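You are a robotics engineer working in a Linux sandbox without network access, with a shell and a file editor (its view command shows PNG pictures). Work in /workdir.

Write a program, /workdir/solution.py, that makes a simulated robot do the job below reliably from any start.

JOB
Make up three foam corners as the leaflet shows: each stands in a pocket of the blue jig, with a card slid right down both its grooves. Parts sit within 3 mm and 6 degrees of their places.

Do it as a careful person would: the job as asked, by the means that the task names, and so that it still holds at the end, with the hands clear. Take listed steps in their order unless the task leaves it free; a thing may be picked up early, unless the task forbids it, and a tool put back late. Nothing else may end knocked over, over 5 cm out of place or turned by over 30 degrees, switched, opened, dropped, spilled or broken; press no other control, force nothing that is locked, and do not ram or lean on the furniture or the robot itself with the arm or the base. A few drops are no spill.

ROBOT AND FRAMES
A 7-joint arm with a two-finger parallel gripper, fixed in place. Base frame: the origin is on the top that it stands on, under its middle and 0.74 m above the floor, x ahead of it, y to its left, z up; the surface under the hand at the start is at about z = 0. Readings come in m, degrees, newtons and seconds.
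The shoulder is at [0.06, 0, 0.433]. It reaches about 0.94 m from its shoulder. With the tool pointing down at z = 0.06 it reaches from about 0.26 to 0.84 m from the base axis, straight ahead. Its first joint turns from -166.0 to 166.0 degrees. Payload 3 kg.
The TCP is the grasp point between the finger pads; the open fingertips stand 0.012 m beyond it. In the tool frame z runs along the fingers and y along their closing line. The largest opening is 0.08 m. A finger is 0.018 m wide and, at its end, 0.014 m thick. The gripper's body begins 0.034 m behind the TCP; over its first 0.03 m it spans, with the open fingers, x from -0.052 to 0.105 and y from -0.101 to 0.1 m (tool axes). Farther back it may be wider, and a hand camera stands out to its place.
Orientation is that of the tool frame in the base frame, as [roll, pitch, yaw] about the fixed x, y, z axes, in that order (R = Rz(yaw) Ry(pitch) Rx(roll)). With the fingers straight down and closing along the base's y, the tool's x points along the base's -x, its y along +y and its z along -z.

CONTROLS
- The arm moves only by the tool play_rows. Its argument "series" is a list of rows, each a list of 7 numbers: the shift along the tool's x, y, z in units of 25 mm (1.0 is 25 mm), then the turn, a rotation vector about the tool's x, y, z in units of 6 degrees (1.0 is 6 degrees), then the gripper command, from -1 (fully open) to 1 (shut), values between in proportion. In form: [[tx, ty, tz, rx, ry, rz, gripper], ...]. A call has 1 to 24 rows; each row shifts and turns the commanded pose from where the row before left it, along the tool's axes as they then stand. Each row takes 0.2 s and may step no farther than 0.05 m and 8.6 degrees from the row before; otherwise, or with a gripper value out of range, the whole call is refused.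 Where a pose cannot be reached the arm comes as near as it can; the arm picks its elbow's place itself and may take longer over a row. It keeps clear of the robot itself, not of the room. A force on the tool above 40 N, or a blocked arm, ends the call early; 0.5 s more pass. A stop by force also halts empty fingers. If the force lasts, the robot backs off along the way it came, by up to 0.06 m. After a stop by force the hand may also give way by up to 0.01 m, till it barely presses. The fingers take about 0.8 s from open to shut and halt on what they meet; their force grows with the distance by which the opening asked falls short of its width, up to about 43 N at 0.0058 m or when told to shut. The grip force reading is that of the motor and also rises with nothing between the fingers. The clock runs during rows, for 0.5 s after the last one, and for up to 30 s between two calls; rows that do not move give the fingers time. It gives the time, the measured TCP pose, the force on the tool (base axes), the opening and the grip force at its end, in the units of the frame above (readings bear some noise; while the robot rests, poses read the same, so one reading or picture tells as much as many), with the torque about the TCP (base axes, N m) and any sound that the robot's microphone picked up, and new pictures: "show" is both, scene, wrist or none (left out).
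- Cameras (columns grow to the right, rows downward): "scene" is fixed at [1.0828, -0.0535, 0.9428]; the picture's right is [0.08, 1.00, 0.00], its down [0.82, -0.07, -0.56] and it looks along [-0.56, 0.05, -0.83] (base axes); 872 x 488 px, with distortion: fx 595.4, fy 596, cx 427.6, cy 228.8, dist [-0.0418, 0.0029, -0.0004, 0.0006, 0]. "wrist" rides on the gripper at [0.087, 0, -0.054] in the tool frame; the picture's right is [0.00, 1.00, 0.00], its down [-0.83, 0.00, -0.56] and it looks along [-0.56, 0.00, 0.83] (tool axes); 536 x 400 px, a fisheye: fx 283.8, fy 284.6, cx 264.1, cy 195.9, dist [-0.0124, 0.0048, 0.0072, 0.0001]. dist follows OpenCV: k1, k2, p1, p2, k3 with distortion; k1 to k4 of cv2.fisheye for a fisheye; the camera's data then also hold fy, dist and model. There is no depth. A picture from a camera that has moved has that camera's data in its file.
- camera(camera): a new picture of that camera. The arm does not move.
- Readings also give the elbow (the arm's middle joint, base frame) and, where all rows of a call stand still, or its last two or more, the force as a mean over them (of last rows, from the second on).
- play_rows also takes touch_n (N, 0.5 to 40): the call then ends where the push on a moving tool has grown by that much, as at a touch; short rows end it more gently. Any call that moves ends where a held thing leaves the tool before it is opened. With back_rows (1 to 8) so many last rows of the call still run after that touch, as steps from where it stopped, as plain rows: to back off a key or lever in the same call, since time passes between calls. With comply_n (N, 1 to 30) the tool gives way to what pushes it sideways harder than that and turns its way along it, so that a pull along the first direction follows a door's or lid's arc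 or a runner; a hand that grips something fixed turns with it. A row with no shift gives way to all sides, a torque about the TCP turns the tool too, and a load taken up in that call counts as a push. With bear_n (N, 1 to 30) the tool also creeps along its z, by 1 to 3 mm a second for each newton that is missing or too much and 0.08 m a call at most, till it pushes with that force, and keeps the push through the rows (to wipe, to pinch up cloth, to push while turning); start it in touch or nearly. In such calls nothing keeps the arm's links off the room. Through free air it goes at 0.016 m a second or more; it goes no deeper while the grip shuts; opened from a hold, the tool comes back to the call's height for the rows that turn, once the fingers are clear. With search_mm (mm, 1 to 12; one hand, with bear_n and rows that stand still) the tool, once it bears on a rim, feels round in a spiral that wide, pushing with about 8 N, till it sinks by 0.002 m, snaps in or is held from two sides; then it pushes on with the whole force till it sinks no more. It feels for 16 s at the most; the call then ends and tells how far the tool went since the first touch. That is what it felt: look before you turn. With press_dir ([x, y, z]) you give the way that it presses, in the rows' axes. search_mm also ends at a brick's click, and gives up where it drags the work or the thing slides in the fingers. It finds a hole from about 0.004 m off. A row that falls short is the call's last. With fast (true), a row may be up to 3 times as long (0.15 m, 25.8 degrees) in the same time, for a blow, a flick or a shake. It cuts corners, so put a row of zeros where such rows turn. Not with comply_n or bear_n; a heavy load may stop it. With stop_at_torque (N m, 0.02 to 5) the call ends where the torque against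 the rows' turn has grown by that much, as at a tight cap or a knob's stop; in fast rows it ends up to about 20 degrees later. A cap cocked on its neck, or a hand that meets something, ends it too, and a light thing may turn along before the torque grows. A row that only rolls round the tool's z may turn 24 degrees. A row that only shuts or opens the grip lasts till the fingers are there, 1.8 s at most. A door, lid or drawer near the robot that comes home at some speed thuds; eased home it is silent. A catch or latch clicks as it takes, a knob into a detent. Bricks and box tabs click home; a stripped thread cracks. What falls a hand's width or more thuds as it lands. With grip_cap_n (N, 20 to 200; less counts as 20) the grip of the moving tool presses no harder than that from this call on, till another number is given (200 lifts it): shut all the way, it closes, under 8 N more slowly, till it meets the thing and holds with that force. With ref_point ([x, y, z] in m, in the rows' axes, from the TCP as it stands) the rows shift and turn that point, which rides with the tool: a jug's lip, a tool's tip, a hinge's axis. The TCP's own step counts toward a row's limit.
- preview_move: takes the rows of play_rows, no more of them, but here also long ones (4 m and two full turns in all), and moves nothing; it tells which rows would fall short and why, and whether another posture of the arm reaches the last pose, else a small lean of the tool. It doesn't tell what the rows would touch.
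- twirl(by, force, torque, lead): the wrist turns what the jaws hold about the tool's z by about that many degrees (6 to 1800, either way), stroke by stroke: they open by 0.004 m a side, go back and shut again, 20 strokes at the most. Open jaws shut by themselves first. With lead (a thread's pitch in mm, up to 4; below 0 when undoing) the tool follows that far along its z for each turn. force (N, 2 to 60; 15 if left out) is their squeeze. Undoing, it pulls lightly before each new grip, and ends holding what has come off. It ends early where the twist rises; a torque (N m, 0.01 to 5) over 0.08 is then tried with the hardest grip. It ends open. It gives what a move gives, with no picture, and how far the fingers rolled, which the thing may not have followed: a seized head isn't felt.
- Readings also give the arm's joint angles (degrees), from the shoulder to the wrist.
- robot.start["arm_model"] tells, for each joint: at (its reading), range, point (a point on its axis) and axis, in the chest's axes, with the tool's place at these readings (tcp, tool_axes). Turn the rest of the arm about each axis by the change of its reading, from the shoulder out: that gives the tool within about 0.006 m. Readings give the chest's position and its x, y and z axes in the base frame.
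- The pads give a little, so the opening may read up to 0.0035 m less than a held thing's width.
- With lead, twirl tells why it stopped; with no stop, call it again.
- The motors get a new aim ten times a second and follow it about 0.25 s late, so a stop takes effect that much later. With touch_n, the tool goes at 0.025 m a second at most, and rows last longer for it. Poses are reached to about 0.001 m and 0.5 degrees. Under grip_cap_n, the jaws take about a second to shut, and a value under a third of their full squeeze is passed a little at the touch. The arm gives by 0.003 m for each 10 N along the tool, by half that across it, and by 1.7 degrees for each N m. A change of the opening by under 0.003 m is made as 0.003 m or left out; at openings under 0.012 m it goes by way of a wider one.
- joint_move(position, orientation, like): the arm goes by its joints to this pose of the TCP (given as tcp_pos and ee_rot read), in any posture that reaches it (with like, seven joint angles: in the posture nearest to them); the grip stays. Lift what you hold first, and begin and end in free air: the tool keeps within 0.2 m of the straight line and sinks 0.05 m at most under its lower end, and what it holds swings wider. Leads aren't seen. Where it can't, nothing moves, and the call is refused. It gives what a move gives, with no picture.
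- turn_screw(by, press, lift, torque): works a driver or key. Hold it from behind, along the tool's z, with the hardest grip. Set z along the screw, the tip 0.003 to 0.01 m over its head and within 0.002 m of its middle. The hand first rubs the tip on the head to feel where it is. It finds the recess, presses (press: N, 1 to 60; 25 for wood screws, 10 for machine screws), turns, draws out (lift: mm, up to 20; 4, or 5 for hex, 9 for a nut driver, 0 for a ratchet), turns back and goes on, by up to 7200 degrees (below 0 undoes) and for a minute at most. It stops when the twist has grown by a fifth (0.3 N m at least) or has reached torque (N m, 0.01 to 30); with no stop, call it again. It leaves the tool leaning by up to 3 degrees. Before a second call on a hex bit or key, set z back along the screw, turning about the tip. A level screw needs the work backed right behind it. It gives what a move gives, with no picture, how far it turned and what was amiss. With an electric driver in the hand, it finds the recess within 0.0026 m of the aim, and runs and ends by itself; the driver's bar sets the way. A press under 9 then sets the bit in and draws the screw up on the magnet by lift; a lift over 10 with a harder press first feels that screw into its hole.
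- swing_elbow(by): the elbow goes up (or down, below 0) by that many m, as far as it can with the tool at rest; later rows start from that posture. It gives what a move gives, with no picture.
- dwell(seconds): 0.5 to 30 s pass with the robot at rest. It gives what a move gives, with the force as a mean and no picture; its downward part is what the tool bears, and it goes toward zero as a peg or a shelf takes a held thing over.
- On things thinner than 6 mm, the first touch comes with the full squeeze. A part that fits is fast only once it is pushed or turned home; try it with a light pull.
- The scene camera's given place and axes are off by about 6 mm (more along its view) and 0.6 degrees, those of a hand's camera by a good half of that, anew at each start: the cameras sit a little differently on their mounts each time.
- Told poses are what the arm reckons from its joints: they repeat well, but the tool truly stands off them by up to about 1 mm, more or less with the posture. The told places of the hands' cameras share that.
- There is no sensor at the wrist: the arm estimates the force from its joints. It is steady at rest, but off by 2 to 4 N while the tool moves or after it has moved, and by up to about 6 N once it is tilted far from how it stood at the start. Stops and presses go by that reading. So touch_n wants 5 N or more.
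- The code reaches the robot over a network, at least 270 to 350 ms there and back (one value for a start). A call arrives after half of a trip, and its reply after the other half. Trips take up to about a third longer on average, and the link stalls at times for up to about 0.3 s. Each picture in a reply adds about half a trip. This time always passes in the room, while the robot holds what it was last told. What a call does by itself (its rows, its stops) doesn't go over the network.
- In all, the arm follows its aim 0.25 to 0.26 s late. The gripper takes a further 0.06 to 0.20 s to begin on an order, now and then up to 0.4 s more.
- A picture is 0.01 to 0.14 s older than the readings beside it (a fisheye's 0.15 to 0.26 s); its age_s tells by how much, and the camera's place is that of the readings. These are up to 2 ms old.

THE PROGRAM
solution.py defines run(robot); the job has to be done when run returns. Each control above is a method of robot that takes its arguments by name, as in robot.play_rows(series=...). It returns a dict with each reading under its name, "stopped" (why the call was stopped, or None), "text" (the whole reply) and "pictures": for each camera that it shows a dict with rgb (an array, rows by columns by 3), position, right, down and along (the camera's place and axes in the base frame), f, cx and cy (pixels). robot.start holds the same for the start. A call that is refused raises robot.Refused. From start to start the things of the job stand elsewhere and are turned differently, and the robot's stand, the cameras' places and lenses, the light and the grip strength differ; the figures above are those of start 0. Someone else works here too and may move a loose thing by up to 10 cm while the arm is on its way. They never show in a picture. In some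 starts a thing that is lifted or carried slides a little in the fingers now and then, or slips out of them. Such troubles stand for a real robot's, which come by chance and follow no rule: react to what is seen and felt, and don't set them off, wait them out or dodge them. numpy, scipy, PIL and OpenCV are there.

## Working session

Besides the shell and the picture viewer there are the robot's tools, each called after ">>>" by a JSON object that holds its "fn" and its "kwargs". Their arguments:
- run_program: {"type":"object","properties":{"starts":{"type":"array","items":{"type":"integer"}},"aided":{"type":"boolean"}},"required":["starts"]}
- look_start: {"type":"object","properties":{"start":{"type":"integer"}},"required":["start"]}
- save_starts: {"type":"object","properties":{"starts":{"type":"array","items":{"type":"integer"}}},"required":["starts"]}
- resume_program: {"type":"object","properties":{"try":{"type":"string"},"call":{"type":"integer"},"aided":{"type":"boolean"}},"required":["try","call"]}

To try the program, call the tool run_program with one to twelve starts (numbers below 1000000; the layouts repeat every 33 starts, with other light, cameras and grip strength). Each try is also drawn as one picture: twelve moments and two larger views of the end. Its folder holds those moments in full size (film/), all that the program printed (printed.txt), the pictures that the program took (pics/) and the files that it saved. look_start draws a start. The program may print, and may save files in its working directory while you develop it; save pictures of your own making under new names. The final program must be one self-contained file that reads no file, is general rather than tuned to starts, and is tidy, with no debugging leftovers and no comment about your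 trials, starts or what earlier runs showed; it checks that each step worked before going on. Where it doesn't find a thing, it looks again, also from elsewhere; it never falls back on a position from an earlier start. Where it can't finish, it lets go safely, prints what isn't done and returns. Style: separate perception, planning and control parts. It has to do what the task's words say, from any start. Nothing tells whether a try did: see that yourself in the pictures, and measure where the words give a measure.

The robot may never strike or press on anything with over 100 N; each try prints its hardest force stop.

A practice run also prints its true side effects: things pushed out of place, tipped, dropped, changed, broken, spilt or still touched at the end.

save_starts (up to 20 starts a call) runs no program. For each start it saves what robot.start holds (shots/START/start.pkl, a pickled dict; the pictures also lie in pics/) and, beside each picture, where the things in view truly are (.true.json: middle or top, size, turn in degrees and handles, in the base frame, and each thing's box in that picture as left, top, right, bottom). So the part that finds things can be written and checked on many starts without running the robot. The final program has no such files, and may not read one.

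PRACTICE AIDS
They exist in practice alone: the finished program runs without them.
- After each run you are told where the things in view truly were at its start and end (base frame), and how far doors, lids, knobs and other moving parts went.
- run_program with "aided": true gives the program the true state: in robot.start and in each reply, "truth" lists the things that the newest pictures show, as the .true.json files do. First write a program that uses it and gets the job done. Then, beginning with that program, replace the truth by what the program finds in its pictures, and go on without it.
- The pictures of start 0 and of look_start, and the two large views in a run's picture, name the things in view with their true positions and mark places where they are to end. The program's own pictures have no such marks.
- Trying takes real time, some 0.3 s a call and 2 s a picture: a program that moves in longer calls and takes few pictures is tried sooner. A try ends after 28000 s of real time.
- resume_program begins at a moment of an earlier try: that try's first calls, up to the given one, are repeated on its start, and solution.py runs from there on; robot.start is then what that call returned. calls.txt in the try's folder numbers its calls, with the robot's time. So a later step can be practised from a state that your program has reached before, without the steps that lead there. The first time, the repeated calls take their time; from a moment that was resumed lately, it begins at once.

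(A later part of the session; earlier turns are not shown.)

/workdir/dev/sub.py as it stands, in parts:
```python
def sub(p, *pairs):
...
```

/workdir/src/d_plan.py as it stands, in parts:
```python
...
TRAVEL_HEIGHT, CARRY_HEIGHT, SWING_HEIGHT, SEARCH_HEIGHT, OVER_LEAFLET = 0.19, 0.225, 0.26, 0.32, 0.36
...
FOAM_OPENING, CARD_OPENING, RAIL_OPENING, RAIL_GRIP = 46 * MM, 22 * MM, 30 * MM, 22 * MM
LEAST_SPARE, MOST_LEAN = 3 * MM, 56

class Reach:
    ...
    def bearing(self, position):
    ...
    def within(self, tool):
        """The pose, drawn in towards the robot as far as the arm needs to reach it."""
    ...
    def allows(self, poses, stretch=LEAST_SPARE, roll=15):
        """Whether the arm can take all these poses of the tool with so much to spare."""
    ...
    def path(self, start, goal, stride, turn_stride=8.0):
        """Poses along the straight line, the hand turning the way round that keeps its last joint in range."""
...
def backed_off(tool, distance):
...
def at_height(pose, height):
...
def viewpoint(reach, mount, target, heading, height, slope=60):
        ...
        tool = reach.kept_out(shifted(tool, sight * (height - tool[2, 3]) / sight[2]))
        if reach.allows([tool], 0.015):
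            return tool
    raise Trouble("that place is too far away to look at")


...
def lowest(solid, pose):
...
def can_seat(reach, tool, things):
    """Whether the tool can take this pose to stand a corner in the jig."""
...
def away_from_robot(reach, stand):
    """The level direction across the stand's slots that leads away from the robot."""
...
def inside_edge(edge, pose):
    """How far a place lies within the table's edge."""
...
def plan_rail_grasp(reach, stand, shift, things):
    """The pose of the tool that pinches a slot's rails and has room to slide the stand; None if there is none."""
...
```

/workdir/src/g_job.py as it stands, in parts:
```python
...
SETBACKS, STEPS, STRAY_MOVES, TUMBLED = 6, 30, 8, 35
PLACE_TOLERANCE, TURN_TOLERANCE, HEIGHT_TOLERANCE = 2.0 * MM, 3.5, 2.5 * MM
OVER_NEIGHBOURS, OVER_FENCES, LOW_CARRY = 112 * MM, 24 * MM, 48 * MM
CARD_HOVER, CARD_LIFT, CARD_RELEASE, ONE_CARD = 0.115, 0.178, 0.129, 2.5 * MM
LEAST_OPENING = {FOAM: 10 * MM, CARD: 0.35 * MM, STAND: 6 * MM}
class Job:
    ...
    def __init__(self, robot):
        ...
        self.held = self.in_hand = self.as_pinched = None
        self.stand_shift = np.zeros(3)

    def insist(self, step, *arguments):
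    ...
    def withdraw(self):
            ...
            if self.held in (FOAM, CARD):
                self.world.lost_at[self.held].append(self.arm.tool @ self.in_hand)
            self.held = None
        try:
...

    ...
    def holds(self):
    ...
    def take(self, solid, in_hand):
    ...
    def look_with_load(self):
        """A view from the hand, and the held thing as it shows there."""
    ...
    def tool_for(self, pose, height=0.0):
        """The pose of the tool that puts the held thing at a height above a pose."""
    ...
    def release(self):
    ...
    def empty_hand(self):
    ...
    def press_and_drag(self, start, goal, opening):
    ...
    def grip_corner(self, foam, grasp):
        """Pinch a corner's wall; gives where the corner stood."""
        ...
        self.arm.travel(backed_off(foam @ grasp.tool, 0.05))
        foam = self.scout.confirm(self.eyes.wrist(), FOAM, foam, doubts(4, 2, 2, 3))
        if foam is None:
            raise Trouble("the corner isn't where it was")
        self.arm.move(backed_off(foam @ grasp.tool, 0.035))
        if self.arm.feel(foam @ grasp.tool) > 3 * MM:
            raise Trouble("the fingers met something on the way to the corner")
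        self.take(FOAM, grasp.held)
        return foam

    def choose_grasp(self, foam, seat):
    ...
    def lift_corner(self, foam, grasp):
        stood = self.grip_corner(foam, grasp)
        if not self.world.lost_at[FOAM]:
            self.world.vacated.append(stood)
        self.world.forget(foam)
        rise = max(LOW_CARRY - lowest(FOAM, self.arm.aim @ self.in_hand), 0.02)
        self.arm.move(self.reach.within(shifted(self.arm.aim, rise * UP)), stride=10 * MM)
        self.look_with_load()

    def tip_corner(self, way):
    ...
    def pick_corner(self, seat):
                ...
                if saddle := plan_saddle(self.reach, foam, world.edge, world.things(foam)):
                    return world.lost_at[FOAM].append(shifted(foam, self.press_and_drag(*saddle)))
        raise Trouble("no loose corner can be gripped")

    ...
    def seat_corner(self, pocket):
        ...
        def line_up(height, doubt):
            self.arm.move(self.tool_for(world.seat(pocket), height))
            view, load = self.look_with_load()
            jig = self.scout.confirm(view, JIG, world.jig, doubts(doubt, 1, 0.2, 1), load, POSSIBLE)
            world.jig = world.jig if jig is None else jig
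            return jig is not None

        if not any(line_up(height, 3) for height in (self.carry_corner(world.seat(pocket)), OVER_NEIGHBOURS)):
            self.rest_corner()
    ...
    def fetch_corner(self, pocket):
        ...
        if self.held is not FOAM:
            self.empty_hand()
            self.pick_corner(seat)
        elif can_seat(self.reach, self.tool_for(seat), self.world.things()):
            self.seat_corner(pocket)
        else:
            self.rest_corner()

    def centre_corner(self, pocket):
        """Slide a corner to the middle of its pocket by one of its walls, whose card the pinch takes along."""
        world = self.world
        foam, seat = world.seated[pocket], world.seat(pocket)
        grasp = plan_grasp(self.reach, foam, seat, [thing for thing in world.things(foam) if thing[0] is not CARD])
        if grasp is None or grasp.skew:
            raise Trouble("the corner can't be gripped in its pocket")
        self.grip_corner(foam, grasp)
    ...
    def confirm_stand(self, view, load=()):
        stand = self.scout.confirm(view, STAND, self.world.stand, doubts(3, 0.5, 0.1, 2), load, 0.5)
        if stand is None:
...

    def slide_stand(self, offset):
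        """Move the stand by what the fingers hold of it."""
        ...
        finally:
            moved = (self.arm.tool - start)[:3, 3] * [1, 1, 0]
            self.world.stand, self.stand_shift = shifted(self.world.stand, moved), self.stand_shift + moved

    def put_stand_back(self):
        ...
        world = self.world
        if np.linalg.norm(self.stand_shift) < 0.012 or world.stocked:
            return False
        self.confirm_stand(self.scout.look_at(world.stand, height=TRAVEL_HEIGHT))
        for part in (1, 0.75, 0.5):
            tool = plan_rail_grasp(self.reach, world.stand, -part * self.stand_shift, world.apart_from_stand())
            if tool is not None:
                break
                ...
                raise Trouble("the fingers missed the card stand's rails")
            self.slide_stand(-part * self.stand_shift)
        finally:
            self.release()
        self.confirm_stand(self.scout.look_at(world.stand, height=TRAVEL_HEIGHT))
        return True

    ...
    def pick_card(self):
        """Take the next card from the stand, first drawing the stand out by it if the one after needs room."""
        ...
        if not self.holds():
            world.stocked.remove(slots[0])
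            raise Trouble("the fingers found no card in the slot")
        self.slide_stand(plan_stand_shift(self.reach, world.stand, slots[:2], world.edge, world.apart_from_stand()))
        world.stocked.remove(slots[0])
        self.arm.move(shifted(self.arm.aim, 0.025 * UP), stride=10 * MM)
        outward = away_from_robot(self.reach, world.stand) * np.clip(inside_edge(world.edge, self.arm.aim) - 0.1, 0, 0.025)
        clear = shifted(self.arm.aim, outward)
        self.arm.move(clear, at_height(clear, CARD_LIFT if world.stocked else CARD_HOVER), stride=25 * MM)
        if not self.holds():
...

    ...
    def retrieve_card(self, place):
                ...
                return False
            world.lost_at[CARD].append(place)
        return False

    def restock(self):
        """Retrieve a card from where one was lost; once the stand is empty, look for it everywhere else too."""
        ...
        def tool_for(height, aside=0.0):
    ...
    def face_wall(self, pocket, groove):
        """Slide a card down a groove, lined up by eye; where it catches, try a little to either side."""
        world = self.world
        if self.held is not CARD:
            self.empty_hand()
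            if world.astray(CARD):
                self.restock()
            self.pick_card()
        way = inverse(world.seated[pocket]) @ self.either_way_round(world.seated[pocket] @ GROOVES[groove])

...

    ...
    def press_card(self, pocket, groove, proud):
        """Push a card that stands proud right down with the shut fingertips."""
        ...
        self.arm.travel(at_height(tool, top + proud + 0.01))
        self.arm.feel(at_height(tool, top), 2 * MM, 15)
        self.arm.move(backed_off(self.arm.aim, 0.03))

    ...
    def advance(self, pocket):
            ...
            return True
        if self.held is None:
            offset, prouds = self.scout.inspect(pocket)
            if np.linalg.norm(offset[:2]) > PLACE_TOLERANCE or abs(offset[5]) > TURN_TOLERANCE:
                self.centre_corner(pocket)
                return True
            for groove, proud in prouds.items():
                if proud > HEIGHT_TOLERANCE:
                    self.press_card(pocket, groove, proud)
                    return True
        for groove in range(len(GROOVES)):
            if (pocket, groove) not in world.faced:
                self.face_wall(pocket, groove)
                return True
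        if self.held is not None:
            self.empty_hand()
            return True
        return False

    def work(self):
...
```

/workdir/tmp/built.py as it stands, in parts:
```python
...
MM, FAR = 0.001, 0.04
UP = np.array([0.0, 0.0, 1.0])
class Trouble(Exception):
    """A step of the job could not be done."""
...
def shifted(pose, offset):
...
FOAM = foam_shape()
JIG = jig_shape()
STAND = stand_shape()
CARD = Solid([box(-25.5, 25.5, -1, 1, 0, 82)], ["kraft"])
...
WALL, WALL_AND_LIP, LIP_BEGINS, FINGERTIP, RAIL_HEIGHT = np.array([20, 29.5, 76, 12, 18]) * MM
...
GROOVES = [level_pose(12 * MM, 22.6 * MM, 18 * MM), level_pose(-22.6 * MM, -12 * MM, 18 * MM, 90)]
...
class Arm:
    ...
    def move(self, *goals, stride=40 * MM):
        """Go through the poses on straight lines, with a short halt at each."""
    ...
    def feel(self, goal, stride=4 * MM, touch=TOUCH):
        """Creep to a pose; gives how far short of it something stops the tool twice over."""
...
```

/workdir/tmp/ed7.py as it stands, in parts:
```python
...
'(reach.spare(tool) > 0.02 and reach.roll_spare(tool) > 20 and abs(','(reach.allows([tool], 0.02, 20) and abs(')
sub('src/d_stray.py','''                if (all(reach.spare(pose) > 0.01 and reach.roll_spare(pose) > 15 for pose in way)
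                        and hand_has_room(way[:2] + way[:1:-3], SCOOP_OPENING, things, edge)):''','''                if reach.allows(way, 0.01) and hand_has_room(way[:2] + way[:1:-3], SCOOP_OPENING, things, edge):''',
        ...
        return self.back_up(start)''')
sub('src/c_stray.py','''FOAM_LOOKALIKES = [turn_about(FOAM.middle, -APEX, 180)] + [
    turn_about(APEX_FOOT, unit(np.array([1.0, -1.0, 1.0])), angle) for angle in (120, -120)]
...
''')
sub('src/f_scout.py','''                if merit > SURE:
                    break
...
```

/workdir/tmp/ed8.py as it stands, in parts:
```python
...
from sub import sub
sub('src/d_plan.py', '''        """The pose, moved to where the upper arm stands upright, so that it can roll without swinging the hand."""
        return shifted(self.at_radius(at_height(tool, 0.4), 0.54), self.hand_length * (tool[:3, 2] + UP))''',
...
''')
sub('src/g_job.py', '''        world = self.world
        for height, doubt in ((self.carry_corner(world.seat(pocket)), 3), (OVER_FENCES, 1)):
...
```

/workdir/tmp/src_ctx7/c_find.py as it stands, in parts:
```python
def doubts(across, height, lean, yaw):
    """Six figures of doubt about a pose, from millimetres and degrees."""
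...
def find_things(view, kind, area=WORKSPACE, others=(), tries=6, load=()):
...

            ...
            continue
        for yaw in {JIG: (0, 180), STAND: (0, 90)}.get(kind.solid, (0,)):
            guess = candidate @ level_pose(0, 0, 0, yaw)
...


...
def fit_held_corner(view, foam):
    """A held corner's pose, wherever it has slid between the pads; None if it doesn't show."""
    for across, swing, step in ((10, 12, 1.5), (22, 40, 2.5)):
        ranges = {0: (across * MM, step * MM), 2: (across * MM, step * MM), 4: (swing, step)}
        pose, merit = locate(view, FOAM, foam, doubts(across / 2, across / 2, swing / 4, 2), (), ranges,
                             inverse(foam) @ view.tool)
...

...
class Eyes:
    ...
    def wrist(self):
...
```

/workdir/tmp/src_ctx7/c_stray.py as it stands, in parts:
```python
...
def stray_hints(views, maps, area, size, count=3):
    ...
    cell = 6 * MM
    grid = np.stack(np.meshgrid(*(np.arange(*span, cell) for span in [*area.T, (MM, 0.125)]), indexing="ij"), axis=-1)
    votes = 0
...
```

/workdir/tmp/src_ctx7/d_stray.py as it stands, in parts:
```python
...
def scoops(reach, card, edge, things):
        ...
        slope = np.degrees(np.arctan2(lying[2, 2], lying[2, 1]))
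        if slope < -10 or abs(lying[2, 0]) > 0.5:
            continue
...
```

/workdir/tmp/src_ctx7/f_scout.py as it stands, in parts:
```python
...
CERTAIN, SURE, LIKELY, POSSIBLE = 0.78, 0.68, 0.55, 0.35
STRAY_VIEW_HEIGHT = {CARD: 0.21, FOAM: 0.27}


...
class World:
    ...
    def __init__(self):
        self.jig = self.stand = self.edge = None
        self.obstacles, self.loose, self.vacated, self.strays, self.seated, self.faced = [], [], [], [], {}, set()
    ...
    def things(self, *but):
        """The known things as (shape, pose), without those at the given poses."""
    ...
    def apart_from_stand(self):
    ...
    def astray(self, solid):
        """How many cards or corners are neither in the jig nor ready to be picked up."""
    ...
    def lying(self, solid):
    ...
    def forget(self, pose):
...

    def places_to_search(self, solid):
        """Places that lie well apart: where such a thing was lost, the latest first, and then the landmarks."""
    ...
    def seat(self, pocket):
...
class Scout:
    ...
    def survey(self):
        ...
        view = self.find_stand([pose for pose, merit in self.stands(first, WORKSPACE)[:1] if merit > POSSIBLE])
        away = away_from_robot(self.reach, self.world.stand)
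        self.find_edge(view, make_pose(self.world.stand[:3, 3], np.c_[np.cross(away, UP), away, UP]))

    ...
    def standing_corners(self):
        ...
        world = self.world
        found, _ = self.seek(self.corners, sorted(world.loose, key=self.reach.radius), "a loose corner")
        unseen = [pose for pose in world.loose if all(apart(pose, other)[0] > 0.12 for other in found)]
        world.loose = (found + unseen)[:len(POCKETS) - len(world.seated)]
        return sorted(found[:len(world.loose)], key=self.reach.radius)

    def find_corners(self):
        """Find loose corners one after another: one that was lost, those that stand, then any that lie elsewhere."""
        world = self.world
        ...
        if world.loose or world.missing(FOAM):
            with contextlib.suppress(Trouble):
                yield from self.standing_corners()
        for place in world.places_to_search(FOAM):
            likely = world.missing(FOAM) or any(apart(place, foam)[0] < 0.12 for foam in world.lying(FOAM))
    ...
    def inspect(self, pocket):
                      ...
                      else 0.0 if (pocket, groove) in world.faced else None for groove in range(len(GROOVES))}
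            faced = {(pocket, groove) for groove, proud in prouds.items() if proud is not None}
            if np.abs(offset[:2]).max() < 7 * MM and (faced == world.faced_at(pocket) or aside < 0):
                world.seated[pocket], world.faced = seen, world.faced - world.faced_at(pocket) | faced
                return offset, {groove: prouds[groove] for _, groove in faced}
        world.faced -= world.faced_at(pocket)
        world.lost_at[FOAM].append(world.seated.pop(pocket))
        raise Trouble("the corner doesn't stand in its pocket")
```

```bash
cd /workdir; cat > tmp/ed9.py <<'E'
import sys; sys.path.insert(0, 'dev')
from sub import sub
sub('src/c_find.py', "((10, 12, 1.5), (22, 40, 2.5)):", "((10, 12, 1.5), (22, 40, 2.5), (24, 100, 4)):",
"doubts(across / 2, across / 2, swing / 4, 2), (), ranges,", "doubts(across / 2, across / 2, swing / 4, 2), (), ranges,",
"{JIG: (0, 180), STAND: (0, 90)}", "{JIG: (0, 180), STAND: (0, 90, 180, 270)}")
sub('src/c_stray.py', "(MM, 0.125)]", "(MM, 0.14)]")
sub('src/d_stray.py', "abs(lying[2, 0]) > 0.5:", "abs(lying[2, 0]) > 0.82:")
sub('src/d_plan.py', "        if reach.allows([tool], 0.015):\n            return tool", "        if reach.allows([tool], 0.015) and abs(reach.bearing(tool[:3, 3])) < WIDEST_BEARING:\n            return tool",
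"LEAST_SPARE, MOST_LEAN = 3 * MM, 56", "LEAST_SPARE, MOST_LEAN, WIDEST_BEARING = 3 * MM, 56, 105")
sub('src/f_scout.py', "self.jig = self.stand = self.edge = None", "self.jig = self.stand = self.stand_home = self.edge = None",
'''    def places_to_search(self, solid):''', '''    def lose(self, solid, pose):
        """Note that a card or corner doesn't show where it was taken to be."""
        self.forget(pose)
        self.lost_at[solid].append(pose)

    def places_to_search(self, solid):''',
'''        away = away_from_robot(self.reach, self.world.stand)
''', '''        self.world.stand_home = self.world.stand
        away = away_from_robot(self.reach, self.world.stand)
''',
'''        found, _ = self.seek(self.corners, sorted(world.loose, key=self.reach.radius), "a loose corner")
''', '''        try:
            found, _ = self.seek(self.corners, sorted(world.loose, key=self.reach.radius), "a loose corner")
        except Trouble:
            for foam in world.loose:
                world.lose(FOAM, foam)
            return []
''',
'''            with contextlib.suppress(Trouble):
                yield from self.standing_corners()
''', '''            yield from self.standing_corners()
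''',
'''            faced = {(pocket, groove) for groove, proud in prouds.items() if proud is not None}
''', '''            faced = {(pocket, groove) for groove, proud in prouds.items()
                     if proud is not None and (abs(proud) < HEIGHT_TOLERANCE or (pocket, groove) in world.faced)}
''',
"STRAY_VIEW_HEIGHT = {CARD: 0.21, FOAM: 0.27}", "STRAY_VIEW_HEIGHT = {CARD: 0.21, FOAM: 0.27}\nPLACE_TOLERANCE, TURN_TOLERANCE, HEIGHT_TOLERANCE = 2.0 * MM, 3.5, 2.5 * MM",
"        world.lost_at[FOAM].append(world.seated.pop(pocket))", "        world.lose(FOAM, world.seated.pop(pocket))")
sub('src/g_job.py', "PLACE_TOLERANCE, TURN_TOLERANCE, HEIGHT_TOLERANCE = 2.0 * MM, 3.5, 2.5 * MM\n", "",
"112 * MM, 24 * MM, 48 * MM", "112 * MM, 24 * MM, 58 * MM",
"CARD_HOVER, CARD_LIFT, CARD_RELEASE, ONE_CARD = 0.115, 0.178, 0.129, 2.5 * MM", "CARD_HOVER, CARD_LIFT, CARD_RELEASE = 0.115, 0.178, 0.129\nFIRM_CARD, ONE_CARD = 1.05 * MM, 2.5 * MM",
"        self.stand_shift = np.zeros(3)\n", "",
"                self.world.lost_at[self.held].append(self.arm.tool @ self.in_hand)", "                self.world.lose(self.held, self.arm.tool @ self.in_hand)",
'''        foam = self.scout.confirm(self.eyes.wrist(), FOAM, foam, doubts(4, 2, 2, 3))
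        if foam is None:
            raise Trouble("the corner isn't where it was")
        self.arm.move(backed_off(foam @ grasp.tool, 0.035))
        if self.arm.feel(foam @ grasp.tool) > 3 * MM:
            raise Trouble("the fingers met something on the way to the corner")
        self.take(FOAM, grasp.held)
        return foam
''', '''        seen = self.scout.confirm(self.eyes.wrist(), FOAM, foam, doubts(4, 2, 2, 3))
        if seen is None:
            self.world.lose(FOAM, foam)
            raise Trouble("the corner isn't where it was")
        self.arm.move(backed_off(seen @ grasp.tool, 0.035))
        if self.arm.feel(seen @ grasp.tool) > 3 * MM:
            raise Trouble("the fingers didn't get down to the corner")
        self.take(FOAM, grasp.held)
        return seen
''',
'''        stood = self.grip_corner(foam, grasp)
        if not self.world.lost_at[FOAM]:
            self.world.vacated.append(stood)
        self.world.forget(foam)
        rise = max(LOW_CARRY - lowest(FOAM, self.arm.aim @ self.in_hand), 0.02)
        self.arm.move(self.reach.within(shifted(self.arm.aim, rise * UP)), stride=10 * MM)
        self.look_with_load()
''', '''        """Grip a corner and lift it to the height for carrying; further where it has slid in the fingers."""
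        self.world.vacated.append(self.grip_corner(foam, grasp))
        self.world.forget(foam)
        rise = max(LOW_CARRY - lowest(FOAM, self.arm.aim @ self.in_hand), 0.02)
        while rise > 4 * MM:
            self.arm.move(self.reach.within(shifted(self.arm.aim, rise * UP)), stride=10 * MM)
            self.look_with_load()
            rise = LOW_CARRY - lowest(FOAM, self.arm.aim @ self.in_hand)
''',
'''                    return world.lost_at[FOAM].append(shifted(foam, self.press_and_drag(*saddle)))
''', '''                    return world.lose(FOAM, shifted(foam, self.press_and_drag(*saddle)))
''',
'''            view, load = self.look_with_load()
            jig = self.scout.confirm(view, JIG, world.jig, doubts(doubt, 1, 0.2, 1), load, POSSIBLE)
''', '''            view, load = self.look_with_load()
            if not can_seat(self.reach, self.tool_for(world.seat(pocket)), world.things()):
                raise Trouble("the corner has swung in the fingers")
            jig = self.scout.confirm(view, JIG, world.jig, doubts(doubt, 1, 0.2, 1), load, POSSIBLE)
''',
"doubts(3, 0.5, 0.1, 2), load, 0.5)", "doubts(3, 0.5, 0.1, 2), load, 0.63)",
'''            moved = (self.arm.tool - start)[:3, 3] * [1, 1, 0]
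            self.world.stand, self.stand_shift = shifted(self.world.stand, moved), self.stand_shift + moved
''', '''            self.world.stand = shifted(self.world.stand, (self.arm.tool - start)[:3, 3] * [1, 1, 0])
''',
'''        if np.linalg.norm(self.stand_shift) < 0.012 or world.stocked:
            return False
        self.confirm_stand(self.scout.look_at(world.stand, height=TRAVEL_HEIGHT))
        for part in (1, 0.75, 0.5):
            tool = plan_rail_grasp(self.reach, world.stand, -part * self.stand_shift, world.apart_from_stand())
''', '''        if world.stocked:
            return False
        self.confirm_stand(self.scout.look_at(world.stand, height=TRAVEL_HEIGHT))
        way_back = (world.stand_home - world.stand)[:3, 3] * [1, 1, 0]
        if np.linalg.norm(way_back) < 0.012:
            return False
        for part in (1, 0.75, 0.5):
            tool = plan_rail_grasp(self.reach, world.stand, part * way_back, world.apart_from_stand())
''',
'''            self.slide_stand(-part * self.stand_shift)
        finally:
            self.release()
        self.confirm_stand(self.scout.look_at(world.stand, height=TRAVEL_HEIGHT))
''', '''            self.slide_stand(part * way_back)
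        finally:
            self.release()
''',
'''        world.stocked.remove(slots[0])
        self.arm.move(shifted(self.arm.aim, 0.025 * UP), stride=10 * MM)
        outward = away_from_robot(self.reach, world.stand) * np.clip(inside_edge(world.edge, self.arm.aim) - 0.1, 0, 0.025)
        clear = shifted(self.arm.aim, outward)
        self.arm.move(clear, at_height(clear, CARD_LIFT if world.stocked else CARD_HOVER), stride=25 * MM)
        if not self.holds():
            raise Trouble("the card has slipped from the fingers")
''', '''        self.draw_card(slots[0])

    def check_card(self):
        """The pads close further on a card that has slid towards their tips."""
        if self.arm.opening < FIRM_CARD:
            raise Trouble("the card has slid in the fingers")

    def draw_card(self, slot):
        """Lift the pinched card out of its slot; one that slides in the fingers at once is set back into it."""
        world, pinched_at = self.world, self.arm.aim
        world.stocked.remove(slot)
        self.arm.move(shifted(pinched_at, 0.025 * UP), stride=10 * MM)
        if self.holds() and self.arm.opening < FIRM_CARD and self.arm.feel(pinched_at) < RAIL_HEIGHT + 2 * MM:
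            world.stocked.add(slot)
            self.release()
            raise Trouble("the card has slid in the fingers")
        self.check_card()
        room = np.clip(inside_edge(world.edge, self.arm.aim) - 0.1, 0, 0.025)
        clear = shifted(self.arm.aim, room * away_from_robot(self.reach, world.stand))
        self.arm.move(clear, at_height(clear, CARD_LIFT if world.stocked else CARD_HOVER), stride=25 * MM)
        self.check_card()
''',
"            world.lost_at[CARD].append(place)\n", "            world.lose(CARD, place)\n",
'''        """Slide a card down a groove, lined up by eye; where it catches, try a little to either side."""
        world = self.world
        if self.held is not CARD:
            self.empty_hand()
            if world.astray(CARD):
                self.restock()
            self.pick_card()
''', '''        """Fetch a card and slide it down a groove, lined up by eye; where it catches, try a little to either side."""
        world = self.world
        if world.astray(CARD):
            self.restock()
        self.pick_card()
''',
'''            view, load = self.look_with_load()
            foam = self.scout.confirm(view, FOAM, world.seated[pocket], doubts(3, 1, 0.4, 2), load)
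            if foam is None:
                self.withdraw()
                self.scout.find_jig()
                raise''', '''            view, load = self.look_with_load()
            self.check_card()
            foam = self.scout.confirm(view, FOAM, world.seated[pocket], doubts(3, 1, 0.4, 2), load)
            if foam is None:
                raise''',
'''        self.arm.feel(at_height(tool, top), 2 * MM, 15)
''', '''        if self.arm.feel(at_height(tool, top), 2 * MM, 15) > 2 * HEIGHT_TOLERANCE:
            self.world.faced.remove((pocket, groove))
            self.world.lose(CARD, card)
            raise Trouble("the card is stuck in its groove")
''',
'''        if self.held is None:
            offset, prouds = self.scout.inspect(pocket)
            if np.linalg.norm(offset[:2]) > PLACE_TOLERANCE or abs(offset[5]) > TURN_TOLERANCE:
                self.centre_corner(pocket)
                return True
            for groove, proud in prouds.items():
                if proud > HEIGHT_TOLERANCE:
                    self.press_card(pocket, groove, proud)
                    return True
        for groove in range(len(GROOVES)):
            if (pocket, groove) not in world.faced:
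                self.face_wall(pocket, groove)
                return True
        if self.held is not None:
            self.empty_hand()
            return True
        return False
''', '''        self.empty_hand()
        offset, prouds = self.scout.inspect(pocket)
        highest = max(prouds, key=prouds.get, default=None)
        empty = [groove for groove in range(len(GROOVES)) if groove not in prouds]
        if np.linalg.norm(offset[:2]) > PLACE_TOLERANCE or abs(offset[5]) > TURN_TOLERANCE:
            self.centre_corner(pocket)
        elif prouds and prouds[highest] > HEIGHT_TOLERANCE:
            self.press_card(pocket, highest, prouds[highest])
        elif empty:
            self.face_wall(pocket, empty[0])
        else:
            return False
        return True
''')
E
python3 tmp/ed9.py; dev/build.sh; cat dev/lib.py | head -60; grep -n "def search_nearby" -A22 src/b_view.py
```

```text
2428 solution.py
import glob, os, json, pickle, sys
src=''.join(open(f).read() for f in sorted(glob.glob('/workdir/src/*.py')))
open('/workdir/tmp/built.py','w').write(src)
exec(compile(src,'/workdir/tmp/built.py','exec'))
sys.path.insert(0,'/workdir/dev')
from mont import mont
IDS=sorted(int(x) for x in os.listdir('/workdir/shots') if os.path.exists(f'/workdir/shots/{x}/start.pkl'))
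def shot(i): return pickle.load(open(f'/workdir/shots/{i}/start.pkl','rb'))
def truth(i,cam='scene'): return json.load(open(f'/workdir/shots/{i}/pics/000_{cam}.true.json'))['things']
SOL={'corner jig':JIG,'grooved foam corner':FOAM,'card stand':STAND,'kraft facing card':CARD}
def tpose(t): return level_pose(t['centre'][0],t['centre'][1],t['centre'][2]-t['size'][2]/2,t['yaw'])
def draw(view,items,scale=2,crop=None,label='',others=()):
    im=cv2.resize(np.clip(view.image,0,255).astype(np.uint8)[:,:,::-1],None,fx=scale,fy=scale,interpolation=cv2.INTER_CUBIC)
    for k,(s,p) in enumerate(items):
        for u in visible_edges(view,s,p,[o for j,o in enumerate(items) if j!=k]+list(others))[1]:
            cv2.circle(im,tuple(np.round((u+.5)*scale-.5).astype(int)),1 if scale>1.9 else 0,(0,0,255),-1)
    if crop: im=im[int(crop[1]*scale):int(crop[3]*scale),int(crop[0]*scale):int(crop[2]*scale)].copy()
    cv2.putText(im,str(label),(4,14),0,.5,(0,255,255),1)
    return im
np.set_printoptions(precision=2,suppress=True,linewidth=170)
def load(run, start=""):
    return pickle.load(open(glob.glob(f'/workdir/runs/{run:03d}_start{start if start != "" else "*"}/log.pkl')[0],'rb'))
def lview(e):
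    v=View(e['pic'],e['cast'],e['told'],e['error'],e['tool'],e['opening']); return v
def lfits(e): return [(SOL[f['name']],f['pose']) for f in e['fits']]
212:def search_nearby(view, solid, guess, ranges, others=(), pivot=np.eye(4), count=3):
213-    """The best few poses on a grid round a guess. Ranges: {axis of the pivot frame, 0 to 5: (extent, step)}."""
214-    points, _, normals = visible_edges(view, solid, guess, others)
215-    if len(points) < 10:
216-        return [guess]
217-    every = max(1, len(points) // 200)
218-    points = transform(inverse(pivot), points[::every])
219-    bins = np.round(np.arctan2(normals[::every, 1], normals[::every, 0]) * 8 / np.pi).astype(int) % 8
220-    ticks = [np.arange(-round(e / s), round(e / s) + 1) * s for e, s in (ranges.get(i, (0, 1)) for i in range(6))]
221-    steps = np.array(list(itertools.product(*ticks)), float)
222-    maps, scores = view.edge_maps(), []
223-    for part in np.array_split(steps, len(steps) // 500 + 1):
224-        turned = Rotation.from_rotvec(part[:, 3:], degrees=True).as_matrix() @ points.T
225-        pixels = view.project(transform(guess @ pivot, turned.transpose(0, 2, 1) + part[:, None, :3]))
226-        columns, rows = (np.clip(np.round(pixels[..., i]).astype(int), 0, maps.shape[2 - i] - 1) for i in (0, 1))
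227-        scores.append(maps[bins, rows, columns].mean(axis=1))
228-    scores, grain = np.concatenate(scores), np.array([ranges.get(i, (0, 1))[1] for i in range(6)])
229-    best = []
230-    while len(best) < count and scores.max() > 0:
231-        step = steps[scores.argmax()]
232-        best.append(guess @ pivot @ step_pose(step) @ inverse(pivot))
233-        scores[np.all(np.abs(steps - step) < 2.5 * grain, axis=1)] = 0
234-    return best or [guess]
```

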